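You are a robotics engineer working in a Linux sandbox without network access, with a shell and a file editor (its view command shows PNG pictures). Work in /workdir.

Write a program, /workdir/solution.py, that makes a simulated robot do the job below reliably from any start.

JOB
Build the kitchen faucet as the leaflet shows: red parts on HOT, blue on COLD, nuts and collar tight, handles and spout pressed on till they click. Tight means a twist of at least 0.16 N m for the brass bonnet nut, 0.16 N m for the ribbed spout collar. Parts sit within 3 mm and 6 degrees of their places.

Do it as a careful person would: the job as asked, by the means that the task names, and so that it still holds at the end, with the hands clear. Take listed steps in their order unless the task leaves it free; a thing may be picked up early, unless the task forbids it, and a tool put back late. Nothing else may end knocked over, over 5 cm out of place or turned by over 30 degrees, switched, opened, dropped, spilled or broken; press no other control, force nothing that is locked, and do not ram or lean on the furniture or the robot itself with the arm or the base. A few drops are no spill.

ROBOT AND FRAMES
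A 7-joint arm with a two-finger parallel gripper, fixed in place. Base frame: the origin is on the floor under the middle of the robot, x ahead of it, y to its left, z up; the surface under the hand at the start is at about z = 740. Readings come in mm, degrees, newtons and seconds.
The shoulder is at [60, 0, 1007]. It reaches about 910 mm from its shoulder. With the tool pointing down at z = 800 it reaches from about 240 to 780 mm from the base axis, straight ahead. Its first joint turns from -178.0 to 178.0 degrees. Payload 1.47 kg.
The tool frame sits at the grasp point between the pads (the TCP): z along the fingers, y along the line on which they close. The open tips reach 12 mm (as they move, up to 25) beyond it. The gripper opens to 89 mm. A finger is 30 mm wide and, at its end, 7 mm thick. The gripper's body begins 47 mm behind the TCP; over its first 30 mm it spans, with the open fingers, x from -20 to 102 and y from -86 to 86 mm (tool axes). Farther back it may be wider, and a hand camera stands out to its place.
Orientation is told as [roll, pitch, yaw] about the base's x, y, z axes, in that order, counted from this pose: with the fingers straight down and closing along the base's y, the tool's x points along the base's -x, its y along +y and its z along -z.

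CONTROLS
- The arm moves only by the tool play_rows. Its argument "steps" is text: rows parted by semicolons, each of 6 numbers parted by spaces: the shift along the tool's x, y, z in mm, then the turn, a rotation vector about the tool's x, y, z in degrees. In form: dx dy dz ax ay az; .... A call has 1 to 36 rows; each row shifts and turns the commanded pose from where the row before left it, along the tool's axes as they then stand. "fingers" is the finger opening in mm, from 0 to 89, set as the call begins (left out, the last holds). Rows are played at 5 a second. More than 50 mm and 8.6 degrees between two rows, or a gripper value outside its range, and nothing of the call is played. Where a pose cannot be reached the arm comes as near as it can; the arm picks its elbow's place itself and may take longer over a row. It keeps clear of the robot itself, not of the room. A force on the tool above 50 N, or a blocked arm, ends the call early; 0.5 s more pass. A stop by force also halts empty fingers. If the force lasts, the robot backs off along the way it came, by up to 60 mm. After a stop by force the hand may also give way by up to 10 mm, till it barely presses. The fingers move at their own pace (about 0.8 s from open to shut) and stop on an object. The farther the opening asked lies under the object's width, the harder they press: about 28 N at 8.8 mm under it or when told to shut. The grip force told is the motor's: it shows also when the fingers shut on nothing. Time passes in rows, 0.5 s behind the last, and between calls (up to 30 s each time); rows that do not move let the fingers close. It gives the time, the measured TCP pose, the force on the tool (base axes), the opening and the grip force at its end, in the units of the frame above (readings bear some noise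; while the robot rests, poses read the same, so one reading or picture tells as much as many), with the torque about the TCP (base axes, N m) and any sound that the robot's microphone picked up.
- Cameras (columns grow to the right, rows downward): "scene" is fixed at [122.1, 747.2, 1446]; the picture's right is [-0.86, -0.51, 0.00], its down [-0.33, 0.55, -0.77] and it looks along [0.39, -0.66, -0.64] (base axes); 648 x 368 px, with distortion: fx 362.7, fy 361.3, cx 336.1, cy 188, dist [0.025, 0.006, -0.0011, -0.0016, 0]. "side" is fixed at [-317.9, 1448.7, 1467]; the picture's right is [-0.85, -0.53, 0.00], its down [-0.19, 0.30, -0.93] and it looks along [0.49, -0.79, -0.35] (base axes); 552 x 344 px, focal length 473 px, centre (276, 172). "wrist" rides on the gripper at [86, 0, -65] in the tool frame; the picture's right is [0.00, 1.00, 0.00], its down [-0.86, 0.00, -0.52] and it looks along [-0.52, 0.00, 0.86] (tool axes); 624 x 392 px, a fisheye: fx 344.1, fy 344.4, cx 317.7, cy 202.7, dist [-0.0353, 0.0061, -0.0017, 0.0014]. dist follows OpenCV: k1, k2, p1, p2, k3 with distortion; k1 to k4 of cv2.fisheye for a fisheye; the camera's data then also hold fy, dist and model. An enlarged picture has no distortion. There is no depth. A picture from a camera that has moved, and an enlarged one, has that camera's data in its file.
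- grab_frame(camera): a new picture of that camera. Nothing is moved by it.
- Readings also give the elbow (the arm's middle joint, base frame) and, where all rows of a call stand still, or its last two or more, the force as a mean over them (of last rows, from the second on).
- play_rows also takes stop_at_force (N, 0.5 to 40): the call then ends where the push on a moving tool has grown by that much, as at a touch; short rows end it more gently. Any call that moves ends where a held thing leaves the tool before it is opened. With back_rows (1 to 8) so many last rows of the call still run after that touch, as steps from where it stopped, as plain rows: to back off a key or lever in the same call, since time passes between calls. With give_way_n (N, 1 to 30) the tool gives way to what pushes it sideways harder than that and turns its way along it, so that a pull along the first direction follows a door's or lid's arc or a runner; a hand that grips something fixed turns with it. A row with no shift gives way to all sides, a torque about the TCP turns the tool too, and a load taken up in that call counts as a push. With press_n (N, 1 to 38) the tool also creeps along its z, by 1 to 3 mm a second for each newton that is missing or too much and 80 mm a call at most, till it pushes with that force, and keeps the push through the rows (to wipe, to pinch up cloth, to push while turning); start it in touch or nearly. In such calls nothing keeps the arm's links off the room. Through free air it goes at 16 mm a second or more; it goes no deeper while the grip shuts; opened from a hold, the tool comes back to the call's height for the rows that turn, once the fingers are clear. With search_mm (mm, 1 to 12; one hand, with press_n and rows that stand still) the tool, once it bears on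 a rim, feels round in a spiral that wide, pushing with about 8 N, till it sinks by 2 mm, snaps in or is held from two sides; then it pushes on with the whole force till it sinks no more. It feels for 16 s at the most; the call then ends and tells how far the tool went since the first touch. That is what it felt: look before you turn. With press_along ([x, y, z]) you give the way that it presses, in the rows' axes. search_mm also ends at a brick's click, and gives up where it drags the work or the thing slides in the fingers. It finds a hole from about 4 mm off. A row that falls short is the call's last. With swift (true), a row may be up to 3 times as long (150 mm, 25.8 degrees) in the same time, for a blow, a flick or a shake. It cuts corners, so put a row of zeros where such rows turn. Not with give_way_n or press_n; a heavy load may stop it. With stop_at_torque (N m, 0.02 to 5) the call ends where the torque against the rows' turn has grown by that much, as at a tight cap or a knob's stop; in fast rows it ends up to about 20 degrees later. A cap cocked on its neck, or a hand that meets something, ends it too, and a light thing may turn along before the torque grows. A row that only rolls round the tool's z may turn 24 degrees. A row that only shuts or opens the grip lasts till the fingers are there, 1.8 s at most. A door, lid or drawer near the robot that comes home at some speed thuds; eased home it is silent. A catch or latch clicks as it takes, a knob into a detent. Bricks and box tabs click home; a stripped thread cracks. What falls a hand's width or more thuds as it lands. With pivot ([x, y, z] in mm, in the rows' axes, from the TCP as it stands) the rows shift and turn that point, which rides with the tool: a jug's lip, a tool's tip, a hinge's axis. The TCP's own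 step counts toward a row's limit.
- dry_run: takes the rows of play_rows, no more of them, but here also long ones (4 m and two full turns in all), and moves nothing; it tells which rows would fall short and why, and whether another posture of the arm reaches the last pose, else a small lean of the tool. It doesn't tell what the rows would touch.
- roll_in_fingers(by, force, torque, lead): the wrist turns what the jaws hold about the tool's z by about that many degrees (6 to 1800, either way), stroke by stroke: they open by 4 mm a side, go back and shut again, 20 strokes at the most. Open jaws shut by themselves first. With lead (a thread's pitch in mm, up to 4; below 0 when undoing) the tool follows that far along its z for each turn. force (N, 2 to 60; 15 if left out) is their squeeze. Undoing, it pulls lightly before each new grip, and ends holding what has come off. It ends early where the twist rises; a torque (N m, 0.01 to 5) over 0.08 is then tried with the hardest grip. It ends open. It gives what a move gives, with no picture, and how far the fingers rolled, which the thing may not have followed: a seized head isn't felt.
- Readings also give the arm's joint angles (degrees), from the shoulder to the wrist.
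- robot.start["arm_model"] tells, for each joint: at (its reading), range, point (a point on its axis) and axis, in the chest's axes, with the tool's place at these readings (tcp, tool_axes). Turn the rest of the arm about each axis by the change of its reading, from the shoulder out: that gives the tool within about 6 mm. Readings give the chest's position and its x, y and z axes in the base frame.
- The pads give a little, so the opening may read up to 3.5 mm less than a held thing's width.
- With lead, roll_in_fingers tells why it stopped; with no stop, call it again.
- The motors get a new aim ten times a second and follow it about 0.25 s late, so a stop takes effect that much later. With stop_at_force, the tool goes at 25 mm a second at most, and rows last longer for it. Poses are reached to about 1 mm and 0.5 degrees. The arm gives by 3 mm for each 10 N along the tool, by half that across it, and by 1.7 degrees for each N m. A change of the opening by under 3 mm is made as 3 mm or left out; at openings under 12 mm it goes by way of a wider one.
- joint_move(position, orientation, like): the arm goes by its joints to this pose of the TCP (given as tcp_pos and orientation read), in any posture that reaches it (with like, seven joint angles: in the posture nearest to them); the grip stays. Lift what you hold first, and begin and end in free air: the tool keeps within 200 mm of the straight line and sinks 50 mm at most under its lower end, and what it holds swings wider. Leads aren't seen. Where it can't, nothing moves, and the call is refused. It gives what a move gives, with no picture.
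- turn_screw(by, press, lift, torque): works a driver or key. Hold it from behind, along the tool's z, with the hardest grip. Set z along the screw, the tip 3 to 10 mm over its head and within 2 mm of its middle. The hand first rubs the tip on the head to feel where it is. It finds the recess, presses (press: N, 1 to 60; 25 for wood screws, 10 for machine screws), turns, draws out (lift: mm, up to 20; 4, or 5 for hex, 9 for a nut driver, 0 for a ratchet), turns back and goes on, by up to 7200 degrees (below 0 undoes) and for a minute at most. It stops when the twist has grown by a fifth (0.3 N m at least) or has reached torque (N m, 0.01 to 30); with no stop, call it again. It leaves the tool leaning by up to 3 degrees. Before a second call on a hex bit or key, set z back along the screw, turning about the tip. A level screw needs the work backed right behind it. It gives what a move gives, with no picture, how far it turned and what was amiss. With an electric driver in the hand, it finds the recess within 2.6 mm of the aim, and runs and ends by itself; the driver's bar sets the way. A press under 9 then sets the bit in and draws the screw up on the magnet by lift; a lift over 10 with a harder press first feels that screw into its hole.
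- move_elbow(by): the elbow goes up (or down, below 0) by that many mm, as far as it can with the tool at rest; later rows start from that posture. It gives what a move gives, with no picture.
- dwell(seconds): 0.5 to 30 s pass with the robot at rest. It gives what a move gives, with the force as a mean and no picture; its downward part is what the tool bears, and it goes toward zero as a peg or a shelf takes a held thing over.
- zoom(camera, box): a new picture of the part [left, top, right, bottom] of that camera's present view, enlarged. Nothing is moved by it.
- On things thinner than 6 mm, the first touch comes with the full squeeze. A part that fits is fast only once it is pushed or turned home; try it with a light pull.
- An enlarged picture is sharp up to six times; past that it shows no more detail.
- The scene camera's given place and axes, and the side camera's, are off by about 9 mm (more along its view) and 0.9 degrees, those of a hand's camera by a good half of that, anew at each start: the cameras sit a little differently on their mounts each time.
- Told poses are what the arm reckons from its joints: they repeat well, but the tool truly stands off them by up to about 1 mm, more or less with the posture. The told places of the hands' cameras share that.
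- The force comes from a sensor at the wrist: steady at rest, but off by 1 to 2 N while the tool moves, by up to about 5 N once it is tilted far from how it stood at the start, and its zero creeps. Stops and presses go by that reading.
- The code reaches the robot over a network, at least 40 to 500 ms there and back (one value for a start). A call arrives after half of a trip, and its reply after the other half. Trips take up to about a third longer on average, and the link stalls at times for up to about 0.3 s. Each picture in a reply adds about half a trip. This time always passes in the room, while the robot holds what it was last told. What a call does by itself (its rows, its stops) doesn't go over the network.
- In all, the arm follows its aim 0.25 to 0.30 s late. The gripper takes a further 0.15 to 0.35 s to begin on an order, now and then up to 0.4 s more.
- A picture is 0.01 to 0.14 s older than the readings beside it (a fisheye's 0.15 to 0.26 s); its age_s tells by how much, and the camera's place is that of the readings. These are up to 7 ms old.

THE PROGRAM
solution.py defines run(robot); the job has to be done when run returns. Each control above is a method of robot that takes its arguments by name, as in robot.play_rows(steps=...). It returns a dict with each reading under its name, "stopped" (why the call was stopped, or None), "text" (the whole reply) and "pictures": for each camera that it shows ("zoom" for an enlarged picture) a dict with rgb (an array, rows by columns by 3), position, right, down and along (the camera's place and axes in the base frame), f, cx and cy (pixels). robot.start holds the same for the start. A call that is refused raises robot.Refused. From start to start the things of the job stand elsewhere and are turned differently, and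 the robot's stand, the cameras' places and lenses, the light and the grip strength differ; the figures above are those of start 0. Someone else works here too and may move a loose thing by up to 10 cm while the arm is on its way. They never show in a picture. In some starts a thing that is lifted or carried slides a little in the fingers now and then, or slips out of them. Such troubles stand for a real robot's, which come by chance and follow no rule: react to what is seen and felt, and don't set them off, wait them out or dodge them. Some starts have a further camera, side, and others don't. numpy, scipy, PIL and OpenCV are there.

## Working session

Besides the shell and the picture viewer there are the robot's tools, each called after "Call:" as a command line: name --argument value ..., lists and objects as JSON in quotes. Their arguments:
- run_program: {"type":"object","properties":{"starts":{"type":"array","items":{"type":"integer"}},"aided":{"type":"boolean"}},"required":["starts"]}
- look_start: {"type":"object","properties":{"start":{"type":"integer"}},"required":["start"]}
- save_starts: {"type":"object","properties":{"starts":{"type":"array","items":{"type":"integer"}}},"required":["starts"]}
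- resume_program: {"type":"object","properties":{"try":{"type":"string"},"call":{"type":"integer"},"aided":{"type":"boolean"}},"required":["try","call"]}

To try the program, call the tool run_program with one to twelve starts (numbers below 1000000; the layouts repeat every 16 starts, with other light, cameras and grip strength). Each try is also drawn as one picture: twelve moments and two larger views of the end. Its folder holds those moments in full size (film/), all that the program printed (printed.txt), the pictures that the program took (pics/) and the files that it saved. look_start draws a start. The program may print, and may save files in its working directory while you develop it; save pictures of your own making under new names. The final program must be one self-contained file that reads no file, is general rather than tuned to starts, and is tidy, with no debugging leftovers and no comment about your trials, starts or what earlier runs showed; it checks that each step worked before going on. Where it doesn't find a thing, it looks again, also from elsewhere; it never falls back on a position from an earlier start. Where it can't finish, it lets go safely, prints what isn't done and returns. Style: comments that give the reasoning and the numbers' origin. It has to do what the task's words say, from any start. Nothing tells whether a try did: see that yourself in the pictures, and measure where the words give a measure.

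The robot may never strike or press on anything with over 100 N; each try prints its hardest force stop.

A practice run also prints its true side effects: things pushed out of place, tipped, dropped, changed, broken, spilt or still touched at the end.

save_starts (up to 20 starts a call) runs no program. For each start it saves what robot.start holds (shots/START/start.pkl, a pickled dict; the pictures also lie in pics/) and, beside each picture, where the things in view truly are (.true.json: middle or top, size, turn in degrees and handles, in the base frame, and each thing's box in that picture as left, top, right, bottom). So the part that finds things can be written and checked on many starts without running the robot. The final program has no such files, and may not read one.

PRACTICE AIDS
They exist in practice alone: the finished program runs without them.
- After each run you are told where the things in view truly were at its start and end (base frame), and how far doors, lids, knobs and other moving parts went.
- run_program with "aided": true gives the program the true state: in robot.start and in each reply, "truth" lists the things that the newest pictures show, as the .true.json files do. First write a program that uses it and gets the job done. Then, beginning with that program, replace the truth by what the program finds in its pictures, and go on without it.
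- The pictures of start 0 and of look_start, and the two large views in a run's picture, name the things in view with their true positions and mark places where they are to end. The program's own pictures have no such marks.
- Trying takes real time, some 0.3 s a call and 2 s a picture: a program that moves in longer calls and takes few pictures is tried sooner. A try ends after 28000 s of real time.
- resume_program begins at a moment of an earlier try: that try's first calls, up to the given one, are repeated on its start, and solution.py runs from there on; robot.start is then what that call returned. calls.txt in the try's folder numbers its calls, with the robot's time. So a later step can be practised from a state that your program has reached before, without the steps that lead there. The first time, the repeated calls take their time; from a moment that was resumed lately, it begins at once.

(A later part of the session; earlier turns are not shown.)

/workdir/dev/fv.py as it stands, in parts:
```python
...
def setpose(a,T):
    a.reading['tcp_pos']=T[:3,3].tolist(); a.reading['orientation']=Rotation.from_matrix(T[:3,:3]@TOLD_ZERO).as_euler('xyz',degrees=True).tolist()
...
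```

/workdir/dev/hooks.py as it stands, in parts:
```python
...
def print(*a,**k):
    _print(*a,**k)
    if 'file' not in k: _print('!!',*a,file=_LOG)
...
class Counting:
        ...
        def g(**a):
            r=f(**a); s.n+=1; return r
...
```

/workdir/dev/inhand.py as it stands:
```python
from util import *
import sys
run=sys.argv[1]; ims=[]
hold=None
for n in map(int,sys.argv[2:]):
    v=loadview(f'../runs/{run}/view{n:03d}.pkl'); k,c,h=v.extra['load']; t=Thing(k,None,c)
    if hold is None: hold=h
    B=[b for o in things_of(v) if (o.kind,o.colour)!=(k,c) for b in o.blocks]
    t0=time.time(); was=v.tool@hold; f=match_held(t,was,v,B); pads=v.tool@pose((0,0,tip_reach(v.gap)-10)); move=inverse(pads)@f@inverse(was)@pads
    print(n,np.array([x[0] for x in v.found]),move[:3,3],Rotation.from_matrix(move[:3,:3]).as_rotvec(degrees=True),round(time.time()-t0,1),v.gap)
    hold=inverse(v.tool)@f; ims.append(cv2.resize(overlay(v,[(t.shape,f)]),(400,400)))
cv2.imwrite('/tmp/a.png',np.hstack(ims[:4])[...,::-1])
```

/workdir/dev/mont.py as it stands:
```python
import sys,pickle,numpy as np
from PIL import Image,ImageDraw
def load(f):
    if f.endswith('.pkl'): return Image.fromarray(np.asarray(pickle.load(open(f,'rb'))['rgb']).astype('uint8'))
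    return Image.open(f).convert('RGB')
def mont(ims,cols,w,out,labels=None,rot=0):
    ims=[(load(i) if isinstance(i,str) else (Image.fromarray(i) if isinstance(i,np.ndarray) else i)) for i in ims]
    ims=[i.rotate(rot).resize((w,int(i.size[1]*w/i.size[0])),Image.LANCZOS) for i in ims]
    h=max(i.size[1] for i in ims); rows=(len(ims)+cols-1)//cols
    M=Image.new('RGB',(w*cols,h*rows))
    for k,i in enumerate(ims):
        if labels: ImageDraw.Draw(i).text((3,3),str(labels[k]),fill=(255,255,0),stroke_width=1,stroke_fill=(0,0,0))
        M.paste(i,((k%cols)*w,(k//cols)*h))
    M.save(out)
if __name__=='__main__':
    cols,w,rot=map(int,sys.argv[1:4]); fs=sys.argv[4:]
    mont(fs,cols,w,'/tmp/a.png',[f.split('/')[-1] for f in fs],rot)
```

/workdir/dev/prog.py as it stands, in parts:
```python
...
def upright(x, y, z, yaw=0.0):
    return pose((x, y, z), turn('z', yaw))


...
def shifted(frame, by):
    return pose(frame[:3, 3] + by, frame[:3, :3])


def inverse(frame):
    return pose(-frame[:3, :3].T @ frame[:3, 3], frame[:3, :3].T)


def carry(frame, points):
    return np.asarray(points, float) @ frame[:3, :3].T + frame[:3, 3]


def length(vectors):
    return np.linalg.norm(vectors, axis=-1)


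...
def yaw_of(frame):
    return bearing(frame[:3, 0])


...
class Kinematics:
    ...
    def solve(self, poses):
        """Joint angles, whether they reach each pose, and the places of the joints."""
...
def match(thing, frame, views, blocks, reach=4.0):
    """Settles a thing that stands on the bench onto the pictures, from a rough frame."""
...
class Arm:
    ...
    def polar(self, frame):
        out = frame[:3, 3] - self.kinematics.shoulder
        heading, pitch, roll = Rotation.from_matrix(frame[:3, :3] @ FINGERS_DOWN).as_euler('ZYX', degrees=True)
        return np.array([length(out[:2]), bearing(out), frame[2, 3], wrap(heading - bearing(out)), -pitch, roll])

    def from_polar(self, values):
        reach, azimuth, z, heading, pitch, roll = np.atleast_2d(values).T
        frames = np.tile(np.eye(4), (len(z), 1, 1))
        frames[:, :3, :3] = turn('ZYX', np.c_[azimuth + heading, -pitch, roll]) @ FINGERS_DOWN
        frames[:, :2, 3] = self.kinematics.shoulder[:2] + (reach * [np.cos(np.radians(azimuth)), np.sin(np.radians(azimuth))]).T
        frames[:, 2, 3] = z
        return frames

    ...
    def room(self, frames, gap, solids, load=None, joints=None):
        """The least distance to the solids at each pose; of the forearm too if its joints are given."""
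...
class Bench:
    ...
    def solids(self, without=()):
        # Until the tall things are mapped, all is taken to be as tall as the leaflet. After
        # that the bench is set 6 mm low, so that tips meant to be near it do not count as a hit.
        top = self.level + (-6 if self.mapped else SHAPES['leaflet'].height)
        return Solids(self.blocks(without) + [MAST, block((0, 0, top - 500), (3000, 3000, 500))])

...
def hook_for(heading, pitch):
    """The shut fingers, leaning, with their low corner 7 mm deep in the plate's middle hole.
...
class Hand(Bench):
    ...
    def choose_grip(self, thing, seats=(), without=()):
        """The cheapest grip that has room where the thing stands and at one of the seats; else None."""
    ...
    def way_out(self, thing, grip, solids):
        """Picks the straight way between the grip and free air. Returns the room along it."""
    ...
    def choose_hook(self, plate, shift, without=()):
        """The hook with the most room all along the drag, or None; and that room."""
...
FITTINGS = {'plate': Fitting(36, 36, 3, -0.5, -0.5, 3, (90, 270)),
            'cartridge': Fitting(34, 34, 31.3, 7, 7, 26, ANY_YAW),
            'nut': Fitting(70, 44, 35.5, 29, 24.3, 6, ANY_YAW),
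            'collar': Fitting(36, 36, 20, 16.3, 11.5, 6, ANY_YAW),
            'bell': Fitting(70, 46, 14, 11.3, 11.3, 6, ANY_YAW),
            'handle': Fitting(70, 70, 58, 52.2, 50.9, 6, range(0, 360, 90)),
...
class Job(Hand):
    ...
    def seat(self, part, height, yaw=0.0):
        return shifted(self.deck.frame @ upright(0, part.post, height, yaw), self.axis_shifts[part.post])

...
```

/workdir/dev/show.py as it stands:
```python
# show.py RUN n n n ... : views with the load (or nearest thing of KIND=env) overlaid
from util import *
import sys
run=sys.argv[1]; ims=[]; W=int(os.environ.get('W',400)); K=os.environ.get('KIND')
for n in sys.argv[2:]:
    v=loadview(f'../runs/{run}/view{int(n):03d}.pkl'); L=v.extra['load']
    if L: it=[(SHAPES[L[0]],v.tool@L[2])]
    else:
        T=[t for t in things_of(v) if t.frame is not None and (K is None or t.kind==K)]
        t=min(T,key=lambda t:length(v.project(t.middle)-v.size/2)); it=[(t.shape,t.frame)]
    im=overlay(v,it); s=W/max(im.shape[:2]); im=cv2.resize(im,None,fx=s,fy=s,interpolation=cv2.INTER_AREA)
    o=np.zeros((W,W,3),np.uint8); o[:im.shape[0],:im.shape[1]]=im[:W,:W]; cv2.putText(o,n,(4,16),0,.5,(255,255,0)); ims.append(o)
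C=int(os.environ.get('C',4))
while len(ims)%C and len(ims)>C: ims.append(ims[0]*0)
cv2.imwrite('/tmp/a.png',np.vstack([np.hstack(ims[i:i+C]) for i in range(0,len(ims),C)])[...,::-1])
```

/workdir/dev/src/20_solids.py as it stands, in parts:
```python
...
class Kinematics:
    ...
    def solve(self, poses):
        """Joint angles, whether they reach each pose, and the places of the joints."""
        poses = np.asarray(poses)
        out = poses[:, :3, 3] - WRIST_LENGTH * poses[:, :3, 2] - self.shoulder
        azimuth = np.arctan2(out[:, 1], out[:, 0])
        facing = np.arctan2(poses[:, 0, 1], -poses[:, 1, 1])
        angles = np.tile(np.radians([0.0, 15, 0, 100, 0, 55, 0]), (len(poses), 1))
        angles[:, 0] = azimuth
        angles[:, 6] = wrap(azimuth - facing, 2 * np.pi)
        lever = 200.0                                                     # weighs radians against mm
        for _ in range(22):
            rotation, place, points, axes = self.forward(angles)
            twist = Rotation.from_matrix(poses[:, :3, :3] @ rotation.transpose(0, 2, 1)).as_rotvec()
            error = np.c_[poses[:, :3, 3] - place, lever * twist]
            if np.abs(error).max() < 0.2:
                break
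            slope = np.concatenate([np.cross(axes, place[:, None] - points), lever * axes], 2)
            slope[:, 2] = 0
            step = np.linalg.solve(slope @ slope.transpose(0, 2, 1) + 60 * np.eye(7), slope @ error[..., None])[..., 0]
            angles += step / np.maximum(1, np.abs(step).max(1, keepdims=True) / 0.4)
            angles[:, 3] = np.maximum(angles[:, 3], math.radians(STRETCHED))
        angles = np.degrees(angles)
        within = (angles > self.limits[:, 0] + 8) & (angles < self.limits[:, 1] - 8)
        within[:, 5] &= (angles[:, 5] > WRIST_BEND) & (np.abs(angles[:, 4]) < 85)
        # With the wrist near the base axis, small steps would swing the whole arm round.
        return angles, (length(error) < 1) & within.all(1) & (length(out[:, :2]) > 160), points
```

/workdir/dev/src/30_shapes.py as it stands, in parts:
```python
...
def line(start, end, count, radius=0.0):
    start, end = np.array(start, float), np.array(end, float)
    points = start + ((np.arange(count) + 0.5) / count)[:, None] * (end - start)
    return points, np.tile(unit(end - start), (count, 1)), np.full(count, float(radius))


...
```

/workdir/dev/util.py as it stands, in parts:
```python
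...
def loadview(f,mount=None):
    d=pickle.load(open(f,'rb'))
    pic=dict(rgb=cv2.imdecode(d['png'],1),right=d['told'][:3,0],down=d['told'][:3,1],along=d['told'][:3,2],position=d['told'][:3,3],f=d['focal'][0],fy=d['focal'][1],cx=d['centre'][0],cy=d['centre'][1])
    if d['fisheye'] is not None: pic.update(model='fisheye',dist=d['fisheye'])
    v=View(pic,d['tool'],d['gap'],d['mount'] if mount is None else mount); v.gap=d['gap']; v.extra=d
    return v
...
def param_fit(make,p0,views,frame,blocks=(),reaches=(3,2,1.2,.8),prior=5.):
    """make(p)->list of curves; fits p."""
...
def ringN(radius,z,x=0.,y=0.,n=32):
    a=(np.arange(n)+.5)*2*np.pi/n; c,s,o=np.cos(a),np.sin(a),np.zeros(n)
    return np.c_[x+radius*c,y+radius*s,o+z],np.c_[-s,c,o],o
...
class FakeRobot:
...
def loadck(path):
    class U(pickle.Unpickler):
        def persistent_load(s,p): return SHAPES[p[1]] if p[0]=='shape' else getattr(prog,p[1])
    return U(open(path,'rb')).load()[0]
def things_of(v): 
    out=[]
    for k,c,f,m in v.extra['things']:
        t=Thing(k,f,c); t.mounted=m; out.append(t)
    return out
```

Call:
run_program --starts '[74,94,83,69,66,68,71,75,79,77]' --aided true

```text
start 74: the program ran to its end; ended at 1176 s after 870 calls; force stops 0; side effects: none; picture: runs/037_start74/film.png
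truly, at the start (base frame, mm): chrome deck plate middle [455.0, 123.0, 746.0], turned -24.0 degrees; red valve cartridge middle [755.0, 114.0, 771.0], turned -104.0 degrees; chrome bell cover middle [449.0, 421.0, 758.0], turned -166.0 degrees; blue valve cartridge middle [750.0, -69.0, 771.0], turned 166.0 degrees; chrome bell cover middle [256.0, 308.0, 758.0], turned 93.0 degrees; brass bonnet nut middle [308.0, 243.0, 747.0], turned 175.0 degrees; brass bonnet nut middle [562.0, 327.0, 747.0], turned 101.0 degrees; red cross handle middle [691.0, -123.0, 756.0], turned 19.0 degrees; blue cross handle middle [605.0, 12.0, 756.0], turned -12.0 degrees; ribbed spout collar middle [398.0, 366.0, 755.0], turned 52.0 degrees; gooseneck spout middle [800.0, -8.0, 847.0], turned 45.0 degrees; faucet leaflet middle [714.0, 418.0, 873.0], turned -55.0 degrees; green ground bar middle [269.0, 537.0, 755.0], turned -45.0 degrees; steel panel cover middle [154.0, 461.0, 764.0], turned -45.0 degrees
truly, at the end (base frame, mm): chrome deck plate middle [579.0, 169.0, 826.0], turned -45.0 degrees; chrome bell cover middle [652.0, 98.0, 850.0], turned 164.0 degrees; blue valve cartridge middle [651.0, 98.0, 859.0], turned -164.0 degrees; chrome bell cover middle [509.0, 241.0, 850.0], turned 62.0 degrees; brass bonnet nut middle [508.0, 242.0, 853.0], turned 168.0 degrees; brass bonnet nut middle [652.0, 98.0, 853.0], turned 47.0 degrees; red cross handle middle [508.0, 242.0, 887.0], turned 46.0 degrees; blue cross handle middle [652.0, 98.0, 887.0], turned 135.0 degrees; ribbed spout collar middle [580.0, 170.0, 848.0], turned -38.0 degrees; gooseneck spout middle [542.0, 130.0, 936.0], turned -44.0 degrees
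nut: the nut slipped out of the fingers; trying again
collar: the collar is not where it was; trying again
the faucet is built

start 94: the program ran to its end; ended at 1315 s after 841 calls; force stops 0; side effects: none; picture: runs/037_start94/film.png
truly, at the start (base frame, mm): chrome deck plate middle [448.0, 312.0, 746.0], turned 133.0 degrees; red valve cartridge middle [687.0, 141.0, 771.0], turned -4.0 degrees; chrome bell cover middle [233.0, 471.0, 758.0], turned 168.0 degrees; blue valve cartridge middle [449.0, 216.0, 771.0], turned 174.0 degrees; chrome bell cover middle [163.0, 539.0, 758.0], turned 119.0 degrees; brass bonnet nut middle [298.0, 339.0, 747.0], turned 167.0 degrees; brass bonnet nut middle [276.0, 641.0, 747.0], turned 132.0 degrees; red cross handle middle [565.0, 121.0, 756.0], turned -78.0 degrees; blue cross handle middle [786.0, 347.0, 756.0], turned 21.0 degrees; ribbed spout collar middle [309.0, 501.0, 755.0], turned -68.0 degrees; gooseneck spout middle [694.0, 239.0, 847.0], turned 45.0 degrees
truly, at the end (base frame, mm): chrome deck plate middle [474.0, 417.0, 826.0], turned -45.0 degrees; red valve cartridge middle [402.0, 489.0, 859.0], turned 26.0 degrees; chrome bell cover middle [545.0, 345.0, 850.0], turned 139.0 degrees; blue valve cartridge middle [545.0, 346.0, 859.0], turned 174.0 degrees; chrome bell cover middle [402.0, 489.0, 850.0], turned 91.0 degrees; brass bonnet nut middle [546.0, 345.0, 852.0], turned -170.0 degrees; brass bonnet nut middle [402.0, 489.0, 853.0], turned 79.0 degrees; red cross handle middle [402.0, 489.0, 887.0], turned 45.0 degrees; blue cross handle middle [546.0, 345.0, 887.0], turned 45.0 degrees; ribbed spout collar middle [474.0, 417.0, 848.0], turned -155.0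 degrees; gooseneck spout middle [435.0, 380.0, 936.0], turned -46.0 degrees
the faucet is built

start 83: the program ran to its end; ended at 1357 s after 918 calls; force stops 0; side effects: none; picture: runs/037_start83/film.png
truly, at the start (base frame, mm): chrome deck plate middle [410.0, -289.0, 746.0], turned -127.0 degrees; red valve cartridge middle [460.0, -668.0, 771.0], turned -45.0 degrees; chrome bell cover middle [689.0, -88.0, 758.0], turned -1.0 degrees; blue valve cartridge middle [368.0, -452.0, 771.0], turned -87.0 degrees; chrome bell cover middle [568.0, -191.0, 758.0], turned 34.0 degrees; brass bonnet nut middle [881.0, -274.0, 747.0], turned 130.0 degrees; brass bonnet nut middle [771.0, -160.0, 747.0], turned 147.0 degrees; red cross handle middle [204.0, -472.0, 756.0], turned -13.0 degrees; blue cross handle middle [297.0, -529.0, 756.0], turned -118.0 degrees; ribbed spout collar middle [716.0, -288.0, 755.0], turned 2.0 degrees; gooseneck spout middle [345.0, -588.0, 847.0], turned -45.0 degrees
truly, at the end (base frame, mm): chrome deck plate middle [523.0, -368.0, 826.0], turned -135.0 degrees; red valve cartridge middle [595.0, -296.0, 859.0], turned 15.0 degrees; chrome bell cover middle [595.0, -296.0, 850.0], turned -30.0 degrees; blue valve cartridge middle [452.0, -440.0, 859.0], turned -176.0 degrees; chrome bell cover middle [451.0, -439.0, 850.0], turned 3.0 degrees; brass bonnet nut middle [451.0, -440.0, 853.0], turned 75.0 degrees; brass bonnet nut middle [595.0, -296.0, 852.0], turned 135.0 degrees; red cross handle middle [595.0, -296.0, 887.0], turned 45.0 degrees; blue cross handle middle [451.0, -440.0, 887.0], turned -45.0 degrees; ribbed spout collar middle [523.0, -368.0, 848.0], turned -28.0 degrees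; gooseneck spout middle [484.0, -329.0, 936.0], turned -135.0 degrees
the faucet is built

start 69: the program ran to its end; ended at 1181 s after 826 calls; force stops 0; side effects: none; picture: runs/037_start69/film.png
truly, at the start (base frame, mm): chrome deck plate middle [215.0, 293.0, 746.0], turned 133.0 degrees; red valve cartridge middle [409.0, 233.0, 771.0], turned 27.0 degrees; chrome bell cover middle [270.0, 669.0, 758.0], turned -164.0 degrees; blue valve cartridge middle [277.0, 361.0, 771.0], turned 104.0 degrees; chrome bell cover middle [167.0, 479.0, 758.0], turned -39.0 degrees; brass bonnet nut middle [62.0, 492.0, 747.0], turned 146.0 degrees; brass bonnet nut middle [104.0, 429.0, 747.0], turned -41.0 degrees; red cross handle middle [446.0, 38.0, 756.0], turned -21.0 degrees; blue cross handle middle [588.0, 104.0, 756.0], turned 122.0 degrees; ribbed spout collar middle [111.0, 528.0, 755.0], turned 127.0 degrees; gooseneck spout middle [624.0, 169.0, 847.0], turned 45.0 degrees
truly, at the end (base frame, mm): chrome deck plate middle [403.0, 345.0, 826.0], turned 135.0 degrees; red valve cartridge middle [331.0, 418.0, 859.0], turned 27.0 degrees; chrome bell cover middle [331.0, 418.0, 850.0], turned -150.0 degrees; blue valve cartridge middle [475.0, 275.0, 859.0], turned -77.0 degrees; chrome bell cover middle [475.0, 275.0, 850.0], turned -98.0 degrees; brass bonnet nut middle [475.0, 275.0, 853.0], turned 18.0 degrees; brass bonnet nut middle [331.0, 418.0, 853.0], turned -105.0 degrees; red cross handle middle [331.0, 418.0, 887.0], turned 45.0 degrees; blue cross handle middle [475.0, 275.0, 887.0], turned 135.0 degrees; ribbed spout collar middle [403.0, 347.0, 848.0], turned 101.0 degrees; gooseneck spout middle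 [364.0, 307.0, 936.0], turned -45.0 degrees
bell: the bell slipped out of the fingers; trying again
the faucet is built

start 66: the program ran to its end; ended at 1161 s after 872 calls; force stops 0; side effects: none; picture: runs/037_start66/film.png
truly, at the start (base frame, mm): chrome deck plate middle [241.0, 280.0, 746.0], turned 131.0 degrees; red valve cartridge middle [501.0, 350.0, 771.0], turned 39.0 degrees; chrome bell cover middle [173.0, 750.0, 758.0], turned 157.0 degrees; blue valve cartridge middle [298.0, 335.0, 771.0], turned -17.0 degrees; chrome bell cover middle [7.0, 466.0, 758.0], turned -99.0 degrees; brass bonnet nut middle [330.0, 534.0, 747.0], turned -121.0 degrees; brass bonnet nut middle [116.0, 605.0, 747.0], turned -79.0 degrees; red cross handle middle [485.0, 143.0, 756.0], turned 164.0 degrees; blue cross handle middle [601.0, 381.0, 756.0], turned 127.0 degrees; ribbed spout collar middle [123.0, 453.0, 755.0], turned -129.0 degrees; gooseneck spout middle [553.0, 239.0, 847.0], turned 45.0 degrees
truly, at the end (base frame, mm): chrome deck plate middle [331.0, 417.0, 826.0], turned 135.0 degrees; red valve cartridge middle [260.0, 489.0, 859.0], turned 130.0 degrees; chrome bell cover middle [403.0, 345.0, 850.0], turned 135.0 degrees; blue valve cartridge middle [404.0, 345.0, 859.0], turned 14.0 degrees; chrome bell cover middle [260.0, 489.0, 850.0], turned -122.0 degrees; brass bonnet nut middle [260.0, 489.0, 852.0], turned 174.0 degrees; red cross handle middle [260.0, 489.0, 887.0], turned -135.0 degrees; blue cross handle middle [404.0, 345.0, 887.0], turned -135.0 degrees; ribbed spout collar middle [332.0, 417.0, 848.0], turned -162.0 degrees; gooseneck spout middle [294.0, 379.0, 936.0], turned -45.0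 degrees
collar: the collar slid in the fingers; trying again
bell: the bell slipped out of the fingers; trying again
the faucet is built

start 68: the program ran to its end; ended at 1523 s after 872 calls; force stops 0; side effects: none; picture: runs/037_start68/film.png
truly, at the start (base frame, mm): chrome deck plate middle [192.0, 367.0, 746.0], turned -22.0 degrees; red valve cartridge middle [514.0, 415.0, 771.0], turned -47.0 degrees; chrome bell cover middle [58.0, 486.0, 758.0], turned -18.0 degrees; blue valve cartridge middle [364.0, 273.0, 771.0], turned 60.0 degrees; chrome bell cover middle [117.0, 655.0, 758.0], turned -55.0 degrees; brass bonnet nut middle [205.0, 734.0, 747.0], turned 37.0 degrees; brass bonnet nut middle [316.0, 572.0, 747.0], turned -49.0 degrees; red cross handle middle [293.0, 201.0, 756.0], turned 87.0 degrees; blue cross handle middle [467.0, 179.0, 756.0], turned 83.0 degrees; ribbed spout collar middle [42.0, 575.0, 755.0], turned 128.0 degrees; gooseneck spout middle [517.0, 275.0, 847.0], turned 45.0 degrees; faucet leaflet middle [500.0, 640.0, 873.0], turned -42.0 degrees
truly, at the end (base frame, mm): chrome deck plate middle [298.0, 453.0, 826.0], turned -45.0 degrees; red valve cartridge middle [225.0, 524.0, 859.0], turned -17.0 degrees; chrome bell cover middle [368.0, 381.0, 850.0], turned -48.0 degrees; blue valve cartridge middle [369.0, 381.0, 859.0], turned 0.0 degrees; chrome bell cover middle [226.0, 525.0, 850.0], turned -55.0 degrees; brass bonnet nut middle [225.0, 524.0, 852.0], turned -16.0 degrees; brass bonnet nut middle [369.0, 381.0, 852.0], turned -47.0 degrees; red cross handle middle [225.0, 524.0, 887.0], turned 134.0 degrees; blue cross handle middle [369.0, 381.0, 887.0], turned 135.0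 degrees; ribbed spout collar middle [297.0, 453.0, 848.0], turned 95.0 degrees; gooseneck spout middle [258.0, 413.0, 936.0], turned -45.0 degrees
the faucet is built

start 71: the program ran to its end; ended at 211 s after 94 calls; force stops 0; side effects: none; picture: runs/037_start71/film.png
truly, at the start (base frame, mm): chrome deck plate middle [439.0, 2.0, 746.0], turned -91.0 degrees; red valve cartridge middle [705.0, -227.0, 771.0], turned -52.0 degrees; chrome bell cover middle [586.0, 260.0, 758.0], turned -56.0 degrees; blue valve cartridge middle [659.0, -199.0, 771.0], turned -45.0 degrees; chrome bell cover middle [449.0, 353.0, 758.0], turned -97.0 degrees; brass bonnet nut middle [429.0, 271.0, 747.0], turned 173.0 degrees; brass bonnet nut middle [481.0, 207.0, 747.0], turned -143.0 degrees; red cross handle middle [357.0, -285.0, 756.0], turned 147.0 degrees; blue cross handle middle [481.0, -253.0, 756.0], turned -8.0 degrees; ribbed spout collar middle [620.0, 35.0, 755.0], turned -47.0 degrees; gooseneck spout middle [560.0, -272.0, 847.0], turned 0.0 degrees
truly, at the end (base frame, mm): chrome deck plate middle [439.0, 2.0, 746.0], turned -91.0 degrees; red valve cartridge middle [705.0, -227.0, 771.0], turned -52.0 degrees; chrome bell cover middle [586.0, 260.0, 758.0], turned -56.0 degrees; blue valve cartridge middle [659.0, -199.0, 771.0], turned -45.0 degrees; chrome bell cover middle [449.0, 353.0, 758.0], turned -97.0 degrees; brass bonnet nut middle [429.0, 271.0, 747.0], turned 173.0 degrees; brass bonnet nut middle [481.0, 207.0, 747.0], turned -143.0 degrees; red cross handle middle [357.0, -285.0, 756.0], turned 147.0 degrees; blue cross handle middle [481.0, -253.0, 756.0], turned -8.0 degrees; ribbed spout collar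 middle [620.0, 35.0, 755.0], turned -47.0 degrees; gooseneck spout middle [560.0, -272.0, 847.0], turned 0.0 degrees
plate: the plate cannot be drawn out; trying again
plate: the plate cannot be drawn out; trying again
plate: the plate cannot be drawn out; trying again
plate: the plate cannot be drawn out; trying again
plate: the plate cannot be drawn out; trying again
plate: the plate cannot be drawn out; trying again
plate: the plate cannot be drawn out; trying again
stopped: the plate cannot be drawn out
not done: plate, red cartridge, blue cartridge, nut, nut, collar, bell, bell, spout, red handle, blue handle

start 75: the program ran to its end; ended at 927 s after 633 calls; force stops 0; side effects: none; picture: runs/037_start75/film.png
truly, at the start (base frame, mm): chrome deck plate middle [415.0, 186.0, 746.0], turned -91.0 degrees; red valve cartridge middle [515.0, -146.0, 771.0], turned -110.0 degrees; chrome bell cover middle [363.0, 388.0, 758.0], turned 148.0 degrees; blue valve cartridge middle [694.0, -132.0, 771.0], turned -164.0 degrees; chrome bell cover middle [602.0, 523.0, 758.0], turned 9.0 degrees; brass bonnet nut middle [635.0, 443.0, 747.0], turned -43.0 degrees; brass bonnet nut middle [391.0, 462.0, 747.0], turned -104.0 degrees; red cross handle middle [347.0, -141.0, 756.0], turned -161.0 degrees; blue cross handle middle [357.0, -10.0, 756.0], turned -124.0 degrees; ribbed spout collar middle [566.0, 395.0, 755.0], turned 140.0 degrees; gooseneck spout middle [560.0, -122.0, 847.0], turned 0.0 degrees
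truly, at the end (base frame, mm): chrome deck plate middle [530.0, 160.0, 826.0], turned -90.0 degrees; red valve cartridge middle [530.0, 261.0, 859.0], turned 67.0 degrees; chrome bell cover middle [530.0, 262.0, 850.0], turned 118.0 degrees; blue valve cartridge middle [530.0, 58.0, 859.0], turned -133.0 degrees; chrome bell cover middle [563.0, 511.0, 758.0], turned 176.0 degrees; brass bonnet nut middle [530.0, 58.0, 852.0], turned -90.0 degrees; brass bonnet nut middle [530.0, 262.0, 853.0], turned -118.0 degrees; red cross handle middle [347.0, -141.0, 756.0], turned -161.0 degrees; blue cross handle middle [357.0, -10.0, 756.0], turned -124.0 degrees; ribbed spout collar middle [530.0, 160.0, 848.0], turned 107.0 degrees; gooseneck spout middle [560.0, -122.0, 847.0], turned 0.0 degrees
bell: the bell slipped out of the fingers; trying again
bell: the bell is not where it was; trying again
bell: the bell is not where it was; trying again
bell: the bell is not where it was; trying again
bell: the bell is not where it was; trying again
bell: the bell is not where it was; trying again
bell: the bell is not where it was; trying again
stopped: the bell is not where it was
not done: bell, spout, red handle, blue handle

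start 79: the program ran to its end; ended at 181 s after 85 calls; force stops 0; side effects: none; picture: runs/037_start79/film.png
truly, at the start (base frame, mm): chrome deck plate middle [487.0, -44.0, 746.0], turned -85.0 degrees; red valve cartridge middle [496.0, -211.0, 771.0], turned 99.0 degrees; chrome bell cover middle [454.0, 301.0, 758.0], turned -70.0 degrees; blue valve cartridge middle [418.0, -131.0, 771.0], turned 46.0 degrees; chrome bell cover middle [445.0, 207.0, 758.0], turned 128.0 degrees; brass bonnet nut middle [589.0, 215.0, 747.0], turned 67.0 degrees; brass bonnet nut middle [538.0, 280.0, 747.0], turned -1.0 degrees; red cross handle middle [676.0, -325.0, 756.0], turned 165.0 degrees; blue cross handle middle [536.0, -388.0, 756.0], turned 49.0 degrees; ribbed spout collar middle [671.0, 88.0, 755.0], turned -71.0 degrees; gooseneck spout middle [610.0, -322.0, 847.0], turned 0.0 degrees; steel panel cover middle [485.0, 467.0, 764.0], turned -90.0 degrees; green ground bar middle [620.0, 440.0, 755.0], turned -90.0 degrees
truly, at the end (base frame, mm): chrome deck plate middle [487.0, -44.0, 746.0], turned -85.0 degrees; red valve cartridge middle [496.0, -211.0, 771.0], turned 99.0 degrees; chrome bell cover middle [454.0, 301.0, 758.0], turned -70.0 degrees; blue valve cartridge middle [418.0, -131.0, 771.0], turned 46.0 degrees; chrome bell cover middle [445.0, 207.0, 758.0], turned 128.0 degrees; brass bonnet nut middle [589.0, 215.0, 747.0], turned 67.0 degrees; brass bonnet nut middle [538.0, 280.0, 747.0], turned -1.0 degrees; red cross handle middle [676.0, -325.0, 756.0], turned 165.0 degrees; blue cross handle middle [536.0, -388.0, 756.0], turned 49.0 degrees; ribbed spout collar middle [671.0, 88.0, 755.0], turned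 -71.0 degrees; gooseneck spout middle [610.0, -322.0, 847.0], turned 0.0 degrees
plate: the plate cannot be drawn out; trying again
plate: the plate cannot be drawn out; trying again
plate: the plate cannot be drawn out; trying again
plate: the plate cannot be drawn out; trying again
plate: the plate cannot be drawn out; trying again
plate: the plate cannot be drawn out; trying again
plate: the plate cannot be drawn out; trying again
stopped: the plate cannot be drawn out
not done: plate, red cartridge, blue cartridge, nut, nut, collar, bell, bell, spout, red handle, blue handle

start 77: the program ran to its end; ended at 394 s after 209 calls; force stops 0; side effects: none; picture: runs/037_start77/film.png
truly, at the start (base frame, mm): chrome deck plate middle [509.0, 40.0, 746.0], turned -117.0 degrees; red valve cartridge middle [426.0, -117.0, 771.0], turned 117.0 degrees; chrome bell cover middle [702.0, 442.0, 758.0], turned 143.0 degrees; blue valve cartridge middle [722.0, -166.0, 771.0], turned 69.0 degrees; chrome bell cover middle [470.0, 265.0, 758.0], turned -42.0 degrees; brass bonnet nut middle [554.0, 388.0, 747.0], turned -31.0 degrees; brass bonnet nut middle [544.0, 212.0, 747.0], turned 85.0 degrees; red cross handle middle [486.0, -235.0, 756.0], turned -90.0 degrees; blue cross handle middle [591.0, -227.0, 756.0], turned 28.0 degrees; ribbed spout collar middle [620.0, 306.0, 755.0], turned 57.0 degrees; gooseneck spout middle [660.0, -222.0, 847.0], turned 0.0 degrees
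truly, at the end (base frame, mm): chrome deck plate middle [631.0, 60.0, 826.0], turned -90.0 degrees; red valve cartridge middle [426.0, -117.0, 771.0], turned 117.0 degrees; chrome bell cover middle [702.0, 442.0, 758.0], turned 143.0 degrees; blue valve cartridge middle [722.0, -166.0, 771.0], turned 69.0 degrees; chrome bell cover middle [470.0, 265.0, 758.0], turned -42.0 degrees; brass bonnet nut middle [554.0, 388.0, 747.0], turned -31.0 degrees; brass bonnet nut middle [544.0, 212.0, 747.0], turned 85.0 degrees; red cross handle middle [486.0, -235.0, 756.0], turned -90.0 degrees; blue cross handle middle [591.0, -227.0, 756.0], turned 28.0 degrees; ribbed spout collar middle [620.0, 306.0, 755.0], turned 57.0 degrees; gooseneck spout middle [660.0, -222.0, 847.0], turned 0.0 degrees
plate: the plate slipped out of the fingers; trying again
stopped: not found: plate
not done: plate, red cartridge, blue cartridge, nut, nut, collar, bell, bell, spout, red handle, blue handle
```

```bash
cd /workdir; grep -h weight runs/037*/log.txt; grep -h "in hand spout\|foot spout" runs/037*/log.txt | cut -c1-110 | head -20; echo; grep -h -B1 "slipped out" runs/037*/log.txt | grep '##' | cut -c1-200; echo; awk '/close calibration/{f=1} f' runs/037_start77/log.txt | grep -v '^      q' | cut -c1-210 | tail -n 22;  awk '/CK step7/{f=1} f' runs/037_start75/log.txt | grep -v '^      q' | cut -c1-190 | head -n 30
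```

```text
  weight [-0.52  0.28 -2.91] [-42.91 -56.2   -0.58] tcp [ 38.13  -0.07 200.59]
  weight [-0.05  0.07 -2.3 ] [-14.14   0.32  -0.12] tcp [ 39.62  -0.03 202.01]
  weight [-0.31 -0.08 -2.31] [ 14.95 -56.29  10.36] tcp [ 39.83  -0.06 200.49]
  weight [-0.01 -0.02 -2.4 ] [  0.61  28.18 -10.28] tcp [ 30.73   0.08 195.69]
  weight [ 0.12 -0.06 -2.3 ] [ 7.33 21.25 -9.72] tcp [ 36.25  -0.2  201.88]
  weight [-0.18 -0.07 -2.5 ] [  7.19 -21.17   0.04] tcp [ 37.57   0.29 200.64]
  in hand spout 88 2.41 [0.73 0.64] [ 1.25  0.07 -1.76] [-0.   -1.19  0.  ]
  in hand spout 89 2.45 [0.72 0.62] [ 0.4  -0.33  0.6 ] [ 0.   -0.47 -0.  ]
foot spout 0 9.3
  in hand spout 78 2.31 [0.64 0.52] [ 2.76  0.03 -0.04] [-0.   -1.71  0.  ]
  in hand spout 79 2.52 [0.74 0.64] [ 0.18 -0.28 -0.9 ] [ 0.  -0.2 -0. ]
foot spout 0 8.9
  in hand spout 86 2.19 [0.61 0.53] [ 3.94  0.06 -1.66] [ 0.   -0.99 -0.  ]
  in hand spout 87 2.06 [0.54 0.5 ] [-1.06 -0.17 -0.94] [-0.    0.56  0.  ]
foot spout 0 10.9
  in hand spout 96 2.23 [0.68 0.59] [ 6.69 -0.08 -2.72] [-0.   -2.64 -0.  ]
  in hand spout 97 2.2 [0.44 0.57] [ 3.5  -0.13  4.11] [-0.    2.53 -0.  ]
  in hand spout 98 2.12 [0.65 0.57] [0.24 0.1  0.25] [-0.   -0.13  0.  ]
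foot spout 0 6.7
  in hand spout 86 2.04 [0.59 0.51] [ 1.21  0.2  -0.41] [-0.  -0.1 -0. ]
  in hand spout 87 2.28 [0.67 0.6 ] [ 0.74 -0.12  0.43] [ 0.   -0.82  0.  ]
foot spout 0 8.8
  in hand spout 93 2.16 [0.48 0.53] [ 0.49 -0.29 -1.04] [ 0.   -1.27 -0.  ]
  in hand spout 94 2.32 [0.7  0.61] [0.18 0.01 0.14] [ 0.  -0.3  0. ]
foot spout 0 8.9

  ## at failure 829.0 [173.6, 497.3, 941.0] [-0.1, 0.3, -110.3] F [-1.0, -0.7, 0.7] M [0.1, -0.15, 0.0] gap 36.9 ['heard: thud', 'stopped in row 6: the held thing left the tool; the commanded pose is 
  ## at failure 831.9 [269.0, 669.2, 805.4] [0.2, 0.0, -120.2] F [-1.1, 0.4, 0.5] M [-0.04, -0.16, 0.0] gap 27.3 ['stopped in row 3: the held thing left the tool; the commanded pose is now the measure
  ## at failure 537.1 [564.6, 332.1, 792.9] [-0.1, -10.1, -109.6] F [0.7, 0.0, 0.4] M [0.0, 0.09, -0.03] gap 22.3 ['stopped in row 2: the held thing left the tool; the commanded pose is now the measur
  ## at failure 840.0 [601.2, 523.4, 845.4] [-0.4, 9.9, -134.9] F [-1.1, 0.5, 0.4] M [-0.09, -0.14, -0.02] gap 36.9 ['stopped in row 4: the held thing left the tool; the commanded pose is now the meas
  ## at failure 218.6 [631.9, 30.3, 855.8] [0.2, 0.0, -90.0] F [0.5, -0.2, 0.9] M [0.04, 0.07, 0.02] gap 44.0 ['stopped in row 8: the held thing left the tool; the commanded pose is now the measured o

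   rests [0.6]
close plate 28 1.51 [-0.27 -0.24  0.  ] 0.2
dragged 1.34 [-1.14  2.19  0.  ] (np.float64(2.4640921978228043), 0.3609770400181827)
grip plate 21.2 (0, 56, 70, np.float64(15.0))
grip plate 21.2 (0, 56, 70, np.float64(15.0))
unwind [ 78.  -1. -80.  84.  -1.  97. -65.] 185.0
   rests [0.63]
close plate 31 1.64 [-0.64 -0.35  0.  ] 0.1
   rests [0.64]
close plate 32 1.7 [0.38 0.15 0.  ] 0.0
  in hand plate 33 1.68 [0.82 0.71] [-0.33 -0.09  0.32] [0.   0.07 0.  ]
  in hand plate 34 1.18 [0.58 0.51] [-0.17 -0.01  0.24] [-0.   -0.12 -0.  ]
  ## play_rows 218.6 [631.9, 30.3, 855.8] [0.2, 0.0, -90.0] F [0.5, -0.2, 0.9] M [0.04, 0.07, 0.02] gap 44.0 ['stopped in row 8: the held thing left the tool; the commanded pose is now the measured one']
    call < _call2 < play < straight < push < mount < fit_part
  ## at failure 218.6 [631.9, 30.3, 855.8] [0.2, 0.0, -90.0] F [0.5, -0.2, 0.9] M [0.04, 0.07, 0.02] gap 44.0 ['stopped in row 8: the held thing left the tool; the commanded pose is now the measured one']
!! plate: the plate slipped out of the fingers; trying again
    seek < fit_part
  ## at failure 374.7 [471.2, 130.6, 975.0] [0.1, 59.9, 156.3] F [0.4, -0.6, 0.1] M [0.02, 0.09, 0.02] gap 88.7 
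    seek < fit_part < assemble < build < run
  ## at failure 374.7 [471.2, 130.6, 975.0] [0.1, 59.9, 156.3] F [0.4, -0.6, 0.1] M [0.02, 0.09, 0.02] gap 88.7 
!! stopped: not found: plate
!! not done: plate, red cartridge, blue cartridge, nut, nut, collar, bell, bell, spout, red handle, blue handle
CK step7 call 553 t 823.0 real 1697
grip bell 10.4 (10, 49, 63, np.float64(10.0))
grip bell 10.4 (10, 49, 63, np.float64(10.0))
   rests [0.85]
close bell 78 1.86 [0.13 0.13 0.  ] 0.0
   rests [0.85]
close bell 79 1.84 [0.26 0.36 0.  ] 0.0
  ## play_rows 840.0 [601.2, 523.4, 845.4] [-0.4, 9.9, -134.9] F [-1.1, 0.5, 0.4] M [-0.09, -0.14, -0.02] gap 36.9 ['stopped in row 4: the held thing left the tool; the commanded pose is now
    call < _call2 < play < straight < take < mount < fit_part
  ## at failure 840.0 [601.2, 523.4, 845.4] [-0.4, 9.9, -134.9] F [-1.1, 0.5, 0.4] M [-0.09, -0.14, -0.02] gap 36.9 ['stopped in row 4: the held thing left the tool; the commanded pose is no
!! bell: the bell slipped out of the fingers; trying again
  ## play_rows 845.0 [575.0, 497.8, 940.3] [-0.2, 3.6, -135.9] F [-0.8, 0.5, 0.1] M [-0.09, -0.11, -0.01] gap 88.9 ['out of reach, approached as far as the arm can: row 4 (row 4: the arm is 
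unwind [42. -0.  3. 84. -0. 96.  0.] 847.8
   rests [0.45]
checked bell 82 [563.03 511.24] 0 1.36
grip bell 1.3 (0, 49, 63, np.float64(0.0))
grip bell 1.3 (0, 49, 63, np.float64(0.0))
   rests [0.45]
close bell 83 0.85 [-0.38 -1.97  0.  ] 0.0
grip bell 0.8 (0, 49, 63, np.float64(0.0))
   rests [0.42]
close bell 84 0.88 [-1.13 -0.99  0.  ] 0.0
   rests [0.24]
close bell 85 0.77 [-4.9  -3.19  0.  ] 0.0
    reach_in < grasp < _grasp2 < take < mount < fit_part
  ## at failure 875.8 [561.2, 508.2, 844.4] [-0.1, 0.0, -119.9] F [-0.3, 0.3, -0.6] M [-0.08, -0.04, 0.01] gap 62.9 
!! bell: the bell is not where it was; trying again
grip bell 0.8 (0, 49, 63, np.float64(0.0))
grip bell 0.8 (0, 49, 63, np.float64(0.0))
   rests [0.44]
```

```bash
cd /workdir/dev && cat > ck.py <<'EOF'
from fv import *
def from_ck(run,name):
    b=loadck(f'../runs/{run}/ck_{name}.pkl'); s=int(run.split('start')[1]); a=b.arm
    a.obstacles=b.solids; a.reading=dict(FakeRobot(s%16).start); setpose(a,a.from_polar([400,a.polar(b.deck.frame)[1],1000,0,0,0])[0])
    sh=collections.defaultdict(lambda:np.zeros(3)); sh.update(b.axis_shifts); b.axis_shifts=sh
    return b
def seats_for(b,part):
    f=FITTINGS[part.kind]; return [b.seat(part,f.rest,y) for y in f.yaws]
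EOF
cat > x.py <<'EOF'
from ck import *
for run in ('037_start71','037_start79'):
    b=from_ck(run,'survey'); p=b.steps[0][0]; p.post=0; S=seats_for(b,p); st=p.frame; a=b.arm
    print(run,carry(inverse(b.deck.frame),p.frame[:3,3]))
    for x in (-40,-70,-100):
        sh=b.deck.frame[:3,:3]@(x,0,0); p.frame=shifted(st,sh); g=b.choose_grip(p); g2=b.choose_grip(p,S); p.frame=st
        print(x,'grip',g and g.pitch,g2 and g2.pitch,'hook',bool(b.choose_hook(p,sh)))
    for h in (0,15,30,45):
      for pitch in (30,40,50):
        hook=hook_for(yaw_of(b.deck.frame)-yaw_of(p.frame)+h,pitch); T=p.frame@hook.hold
        q,ok,_=a.kinematics.solve([shifted(T,b.deck.frame[:3,:3]@(x,0,0)) for x in (0,-40,-80)]); print(h,pitch,ok,q[:,5],q[:,4],a.room([T],0,b.solids([p])),round(b.way_out(p,hook,b.solids([p])),1))
EOF
python3 x.py
```

```text
037_start71 [-90.67  -9.55 -80.  ]
-40 grip None None hook False
-70 grip 0 0 hook False
-100 grip 0 0 hook False
0 30 [False False False] [-27.83 -31.67 -35.7 ] [0.06 0.06 0.07] [11.] -inf
0 40 [False False False] [-51.47 -58.47 -67.76] [0.04 0.04 0.04] [11.] -inf
0 50 [False False False] [-75.86 -85.53 -97.77] [0.03 0.04 0.05] [11.] -inf
15 30 [False False False] [6.61 7.55 8.09] [132.41 137.74 141.23] [11.] -inf
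15 40 [False False False] [19.59 20.97 21.63] [147.93 148.88 148.82] [11.] -inf
15 50 [False False False] [35.78 37.56 38.56] [151.49 150.64 148.67] [11.] -inf
30 30 [False False False] [14.19 14.53 14.69] [104.89 108.76 110.82] [11.] -inf
30 40 [False False False] [25.38 26.47 27.26] [119.93 120.69 119.85] [11.] -inf
30 50 [False False False] [39.57 41.23 42.63] [124.68 123.24 120.07] [11.] -inf
45 30 [ True False False] [22.2  22.32 22.6 ] [84.5  86.96 87.71] [-0.91] -1.1
45 40 [False False False] [32.4  33.24 34.2 ] [96.45 96.79 95.52] [4.36] -inf
45 50 [False False False] [44.54 45.81 47.12] [101.01  99.52  96.45] [9.72] -inf
037_start79 [-92.86  -3.8  -80.  ]
-40 grip None None hook False
-70 grip 0 0 hook False
-100 grip 0 0 hook False
0 30 [False False False] [-22.7  -26.33 -29.89] [-15.39 -15.18 -15.93] [11.] -inf
0 40 [False False False] [-43.66 -48.96 -54.97] [-10.88 -11.61 -12.83] [11.] -inf
0 50 [False False False] [-65.28 -72.34 -80.58] [-10.24 -11.48 -13.36] [11.] -inf
15 30 [False False False] [ 8.62  9.52 10.46] [111.1  117.03 120.82] [11.] -inf
15 40 [False False False] [19.45 21.28 22.86] [133.25 134.48 134.32] [11.] -inf
15 50 [False False False] [34.2  36.48 38.47] [140.51 139.5  137.26] [11.] -inf
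30 30 [False False False] [17.15 17.58 18.17] [89.94 93.88 96.29] [11.] -inf
30 40 [False False False] [26.71 28.01 29.34] [107.43 108.52 108.19] [11.] -inf
30 50 [False False False] [39.29 41.1  42.86] [114.95 113.94 111.56] [6.01] -inf
45 30 [ True  True  True] [25.69 25.74 26.09] [73.34 75.93 77.36] [1.28] 1.3
45 40 [False False False] [34.63 35.41 36.39] [86.36 87.09 86.62] [1.15] -inf
45 50 [False False False] [45.52 46.7  47.95] [92.81 91.89 89.81] [-13.17] -inf
```

```bash
cd /workdir/dev && KIND=bell python3 show.py 037_start75 78 82 83 85; grep -h "^inspect" ../runs/03[67]*/log.txt | python3 -c "
import sys,re,collections,numpy as np
D=collections.defaultdict(list)
for l in sys.stdin:
    m=re.match(r'inspect (?:red |blue )?(\w+) \d+ (\S+)',l); D[m[1]].append(float(m[2]))
for k,v in D.items(): print(k,len(v),np.round(np.percentile(v,(0,10,50,100)),2))"
```

```text
plate 17 [1.33 1.37 1.54 1.68]
cartridge 43 [1.8  1.93 2.63 3.26]
nut 68 [1.34 1.51 1.69 2.04]
collar 34 [0.94 1.16 1.34 1.74]
bell 33 [1.22 1.39 1.51 1.64]
spout 38 [-0.13 -0.06  2.19  2.81]
handle 62 [1.64 1.76 1.99 2.45]
```

View /tmp/a.png

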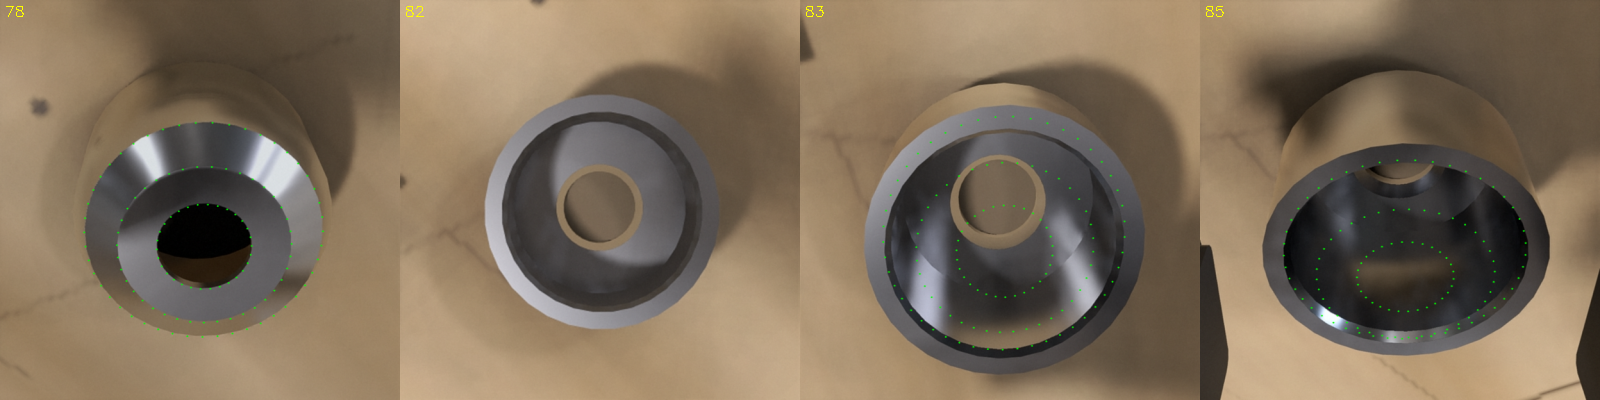

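```bash
cd /workdir/dev; sed -i 's/np.abs(angles\[:, 4\]) < 85/np.abs(angles[:, 4]) < 112/' src/20_solids.py; cat > x.py <<'EOF'
from util import *
V=[loadview(f'../runs/037_start75/view{n:03d}.pkl') for n in (82,83,84,85)]
lv=things_of(V[0])[0].frame[2,3]-80
F=upright(563,511.2,lv)
mk=lambda p:[ringN(p[2],p[4],p[0],p[1]),ringN(p[3],p[4],p[0],p[1])]
p=param_fit(mk,[0,0,24.5,21,36],V,F,reaches=(2.5,1.5,1,.6)); print(p)
F=upright(563+p[0],511.2+p[1],lv)
mk2=lambda q:[line((0,0,h-2),(0,0,h+2),4,q[i]) for i,h in enumerate((8,14,20,26,32))]
q=param_fit(mk2,[23,23.3,23.6,24,24.4],V[3:],F,reaches=(2,1.5,1,.6)); print(q)
# upright one, for the side's slope
v=loadview('../runs/037_start75/view079.pkl'); t=min((t for t in things_of(v) if t.kind=='bell'),key=lambda t:length(t.middle-v.tool[:3,3]))
print(param_fit(lambda q:[line((0,0,h-2),(0,0,h+2),4,q[i]) for i,h in enumerate((4,10,16,22,28))],[24.4,24,23.6,23.3,23],[v],t.frame,reaches=(2,1.5,1,.6)))
EOF
python3 x.py; cat ../shots/0/pics/*wrist.true.json | head -c 900
```

```text
[-0.2  -0.34 25.48 21.75 35.12]
{"time_s": 0.0, "things": [{"name": "chrome deck plate", "centre": [433.0, 167.0, 746.0], "size": [256.0, 56.0, 12.0], "yaw": -82.0, "tilt": 0, "foot_top_z": [740.0, 752.0], "box": [459, 56, 596, 131]}, {"name": "red valve cartridge", "centre": [355.0, 69.0, 771.0], "size": [20.0, 20.0, 62.0], "yaw": -26.0, "tilt": 0, "foot_top_z": [740.0, 802.0], "box": [480, 27, 512, 48]}, {"name": "chrome bell cover", "centre": [376.0, 374.0, 758.0], "size": [49.0, 49.0, 36.0], "yaw": -144.0, "tilt": 0, "foot_top_z": [740.0, 776.0], "box": [603, 64, 637, 104]}, {"name": "chrome bell cover", "centre": [564.0, 414.0, 758.0], "size": [49.0, 49.0, 36.0], "yaw": -172.0, "tilt": 0, "foot_top_z": [740.0, 776.0], "box": [595, 161, 620, 190]}, {"name":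 "brass bonnet nut", "centre": [372.0, 450.0, 747.0], "size": [34.0, 39.0, 15.0], "yaw": -173.0, "tilt": 0, "foot_top_z": [740.0, 755.0], "box": [629, 75, 649, 1Traceback (most recent call last):
  File "/workdir/dev/x.py", line 9, in <module>
    q=param_fit(mk2,[23,23.3,23.6,24,24.4],V[3:],F,reaches=(2,1.5,1,.6)); print(q)
  File "/workdir/dev/util.py", line 61, in param_fit
    p=least_squares(fun,p,loss='cauchy',f_scale=1.5).x
      ~~~~~~~~~~~~~^^^^^^^^^^^^^^^^^^^^^^^^^^^^^^^^^
    return func(*args, **kwargs)
    result = trf(vector_fun.fun, vector_fun.jac, x0, f0, J0, lb, ub, ftol, xtol,
                 gtol, max_nfev, x_scale, loss_function, tr_solver,
                 tr_options.copy(), verbose, callback=callback_wrapped)
    return trf_no_bounds(
        fun, jac, x0, f0, J0, ftol, xtol, gtol, max_nfev, x_scale,
        loss_function, tr_solver, tr_options, verbose, callback=callback)
    f_new = fun(x_new)
    self._update_fun()
    ~~~~~~~~~~~~~~~~^^
    self.f = self.fun_wrapped(xp_copy(self.x))
             ~~~~~~~~~~~~~~~~^^^^^^^^^^^^^^^^^
    return np.atleast_1d(self.fun(x))
                         ~~~~~~~~^^^
    return self.f(x, *self.args, **self.kwargs)
           ~~~~~~^^^^^^^^^^^^^^^^^^^^^^^^^^^^^^
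  File "/workdir/dev/util.py", line 60, in <lambda>
    fun=lambda q:np.concatenate([(q-p0)/prior]+[2*w*((v.project(carry(f,pts(q,e)[0][ok]))-px)*n).sum(1) for v,f,e,ok,px,n,w in M])
                                                                        ~~~~~~~~~~~^^^^
IndexError: boolean index did not match indexed array along axis 0; size of axis is 36 but size of corresponding boolean axis is 40
```

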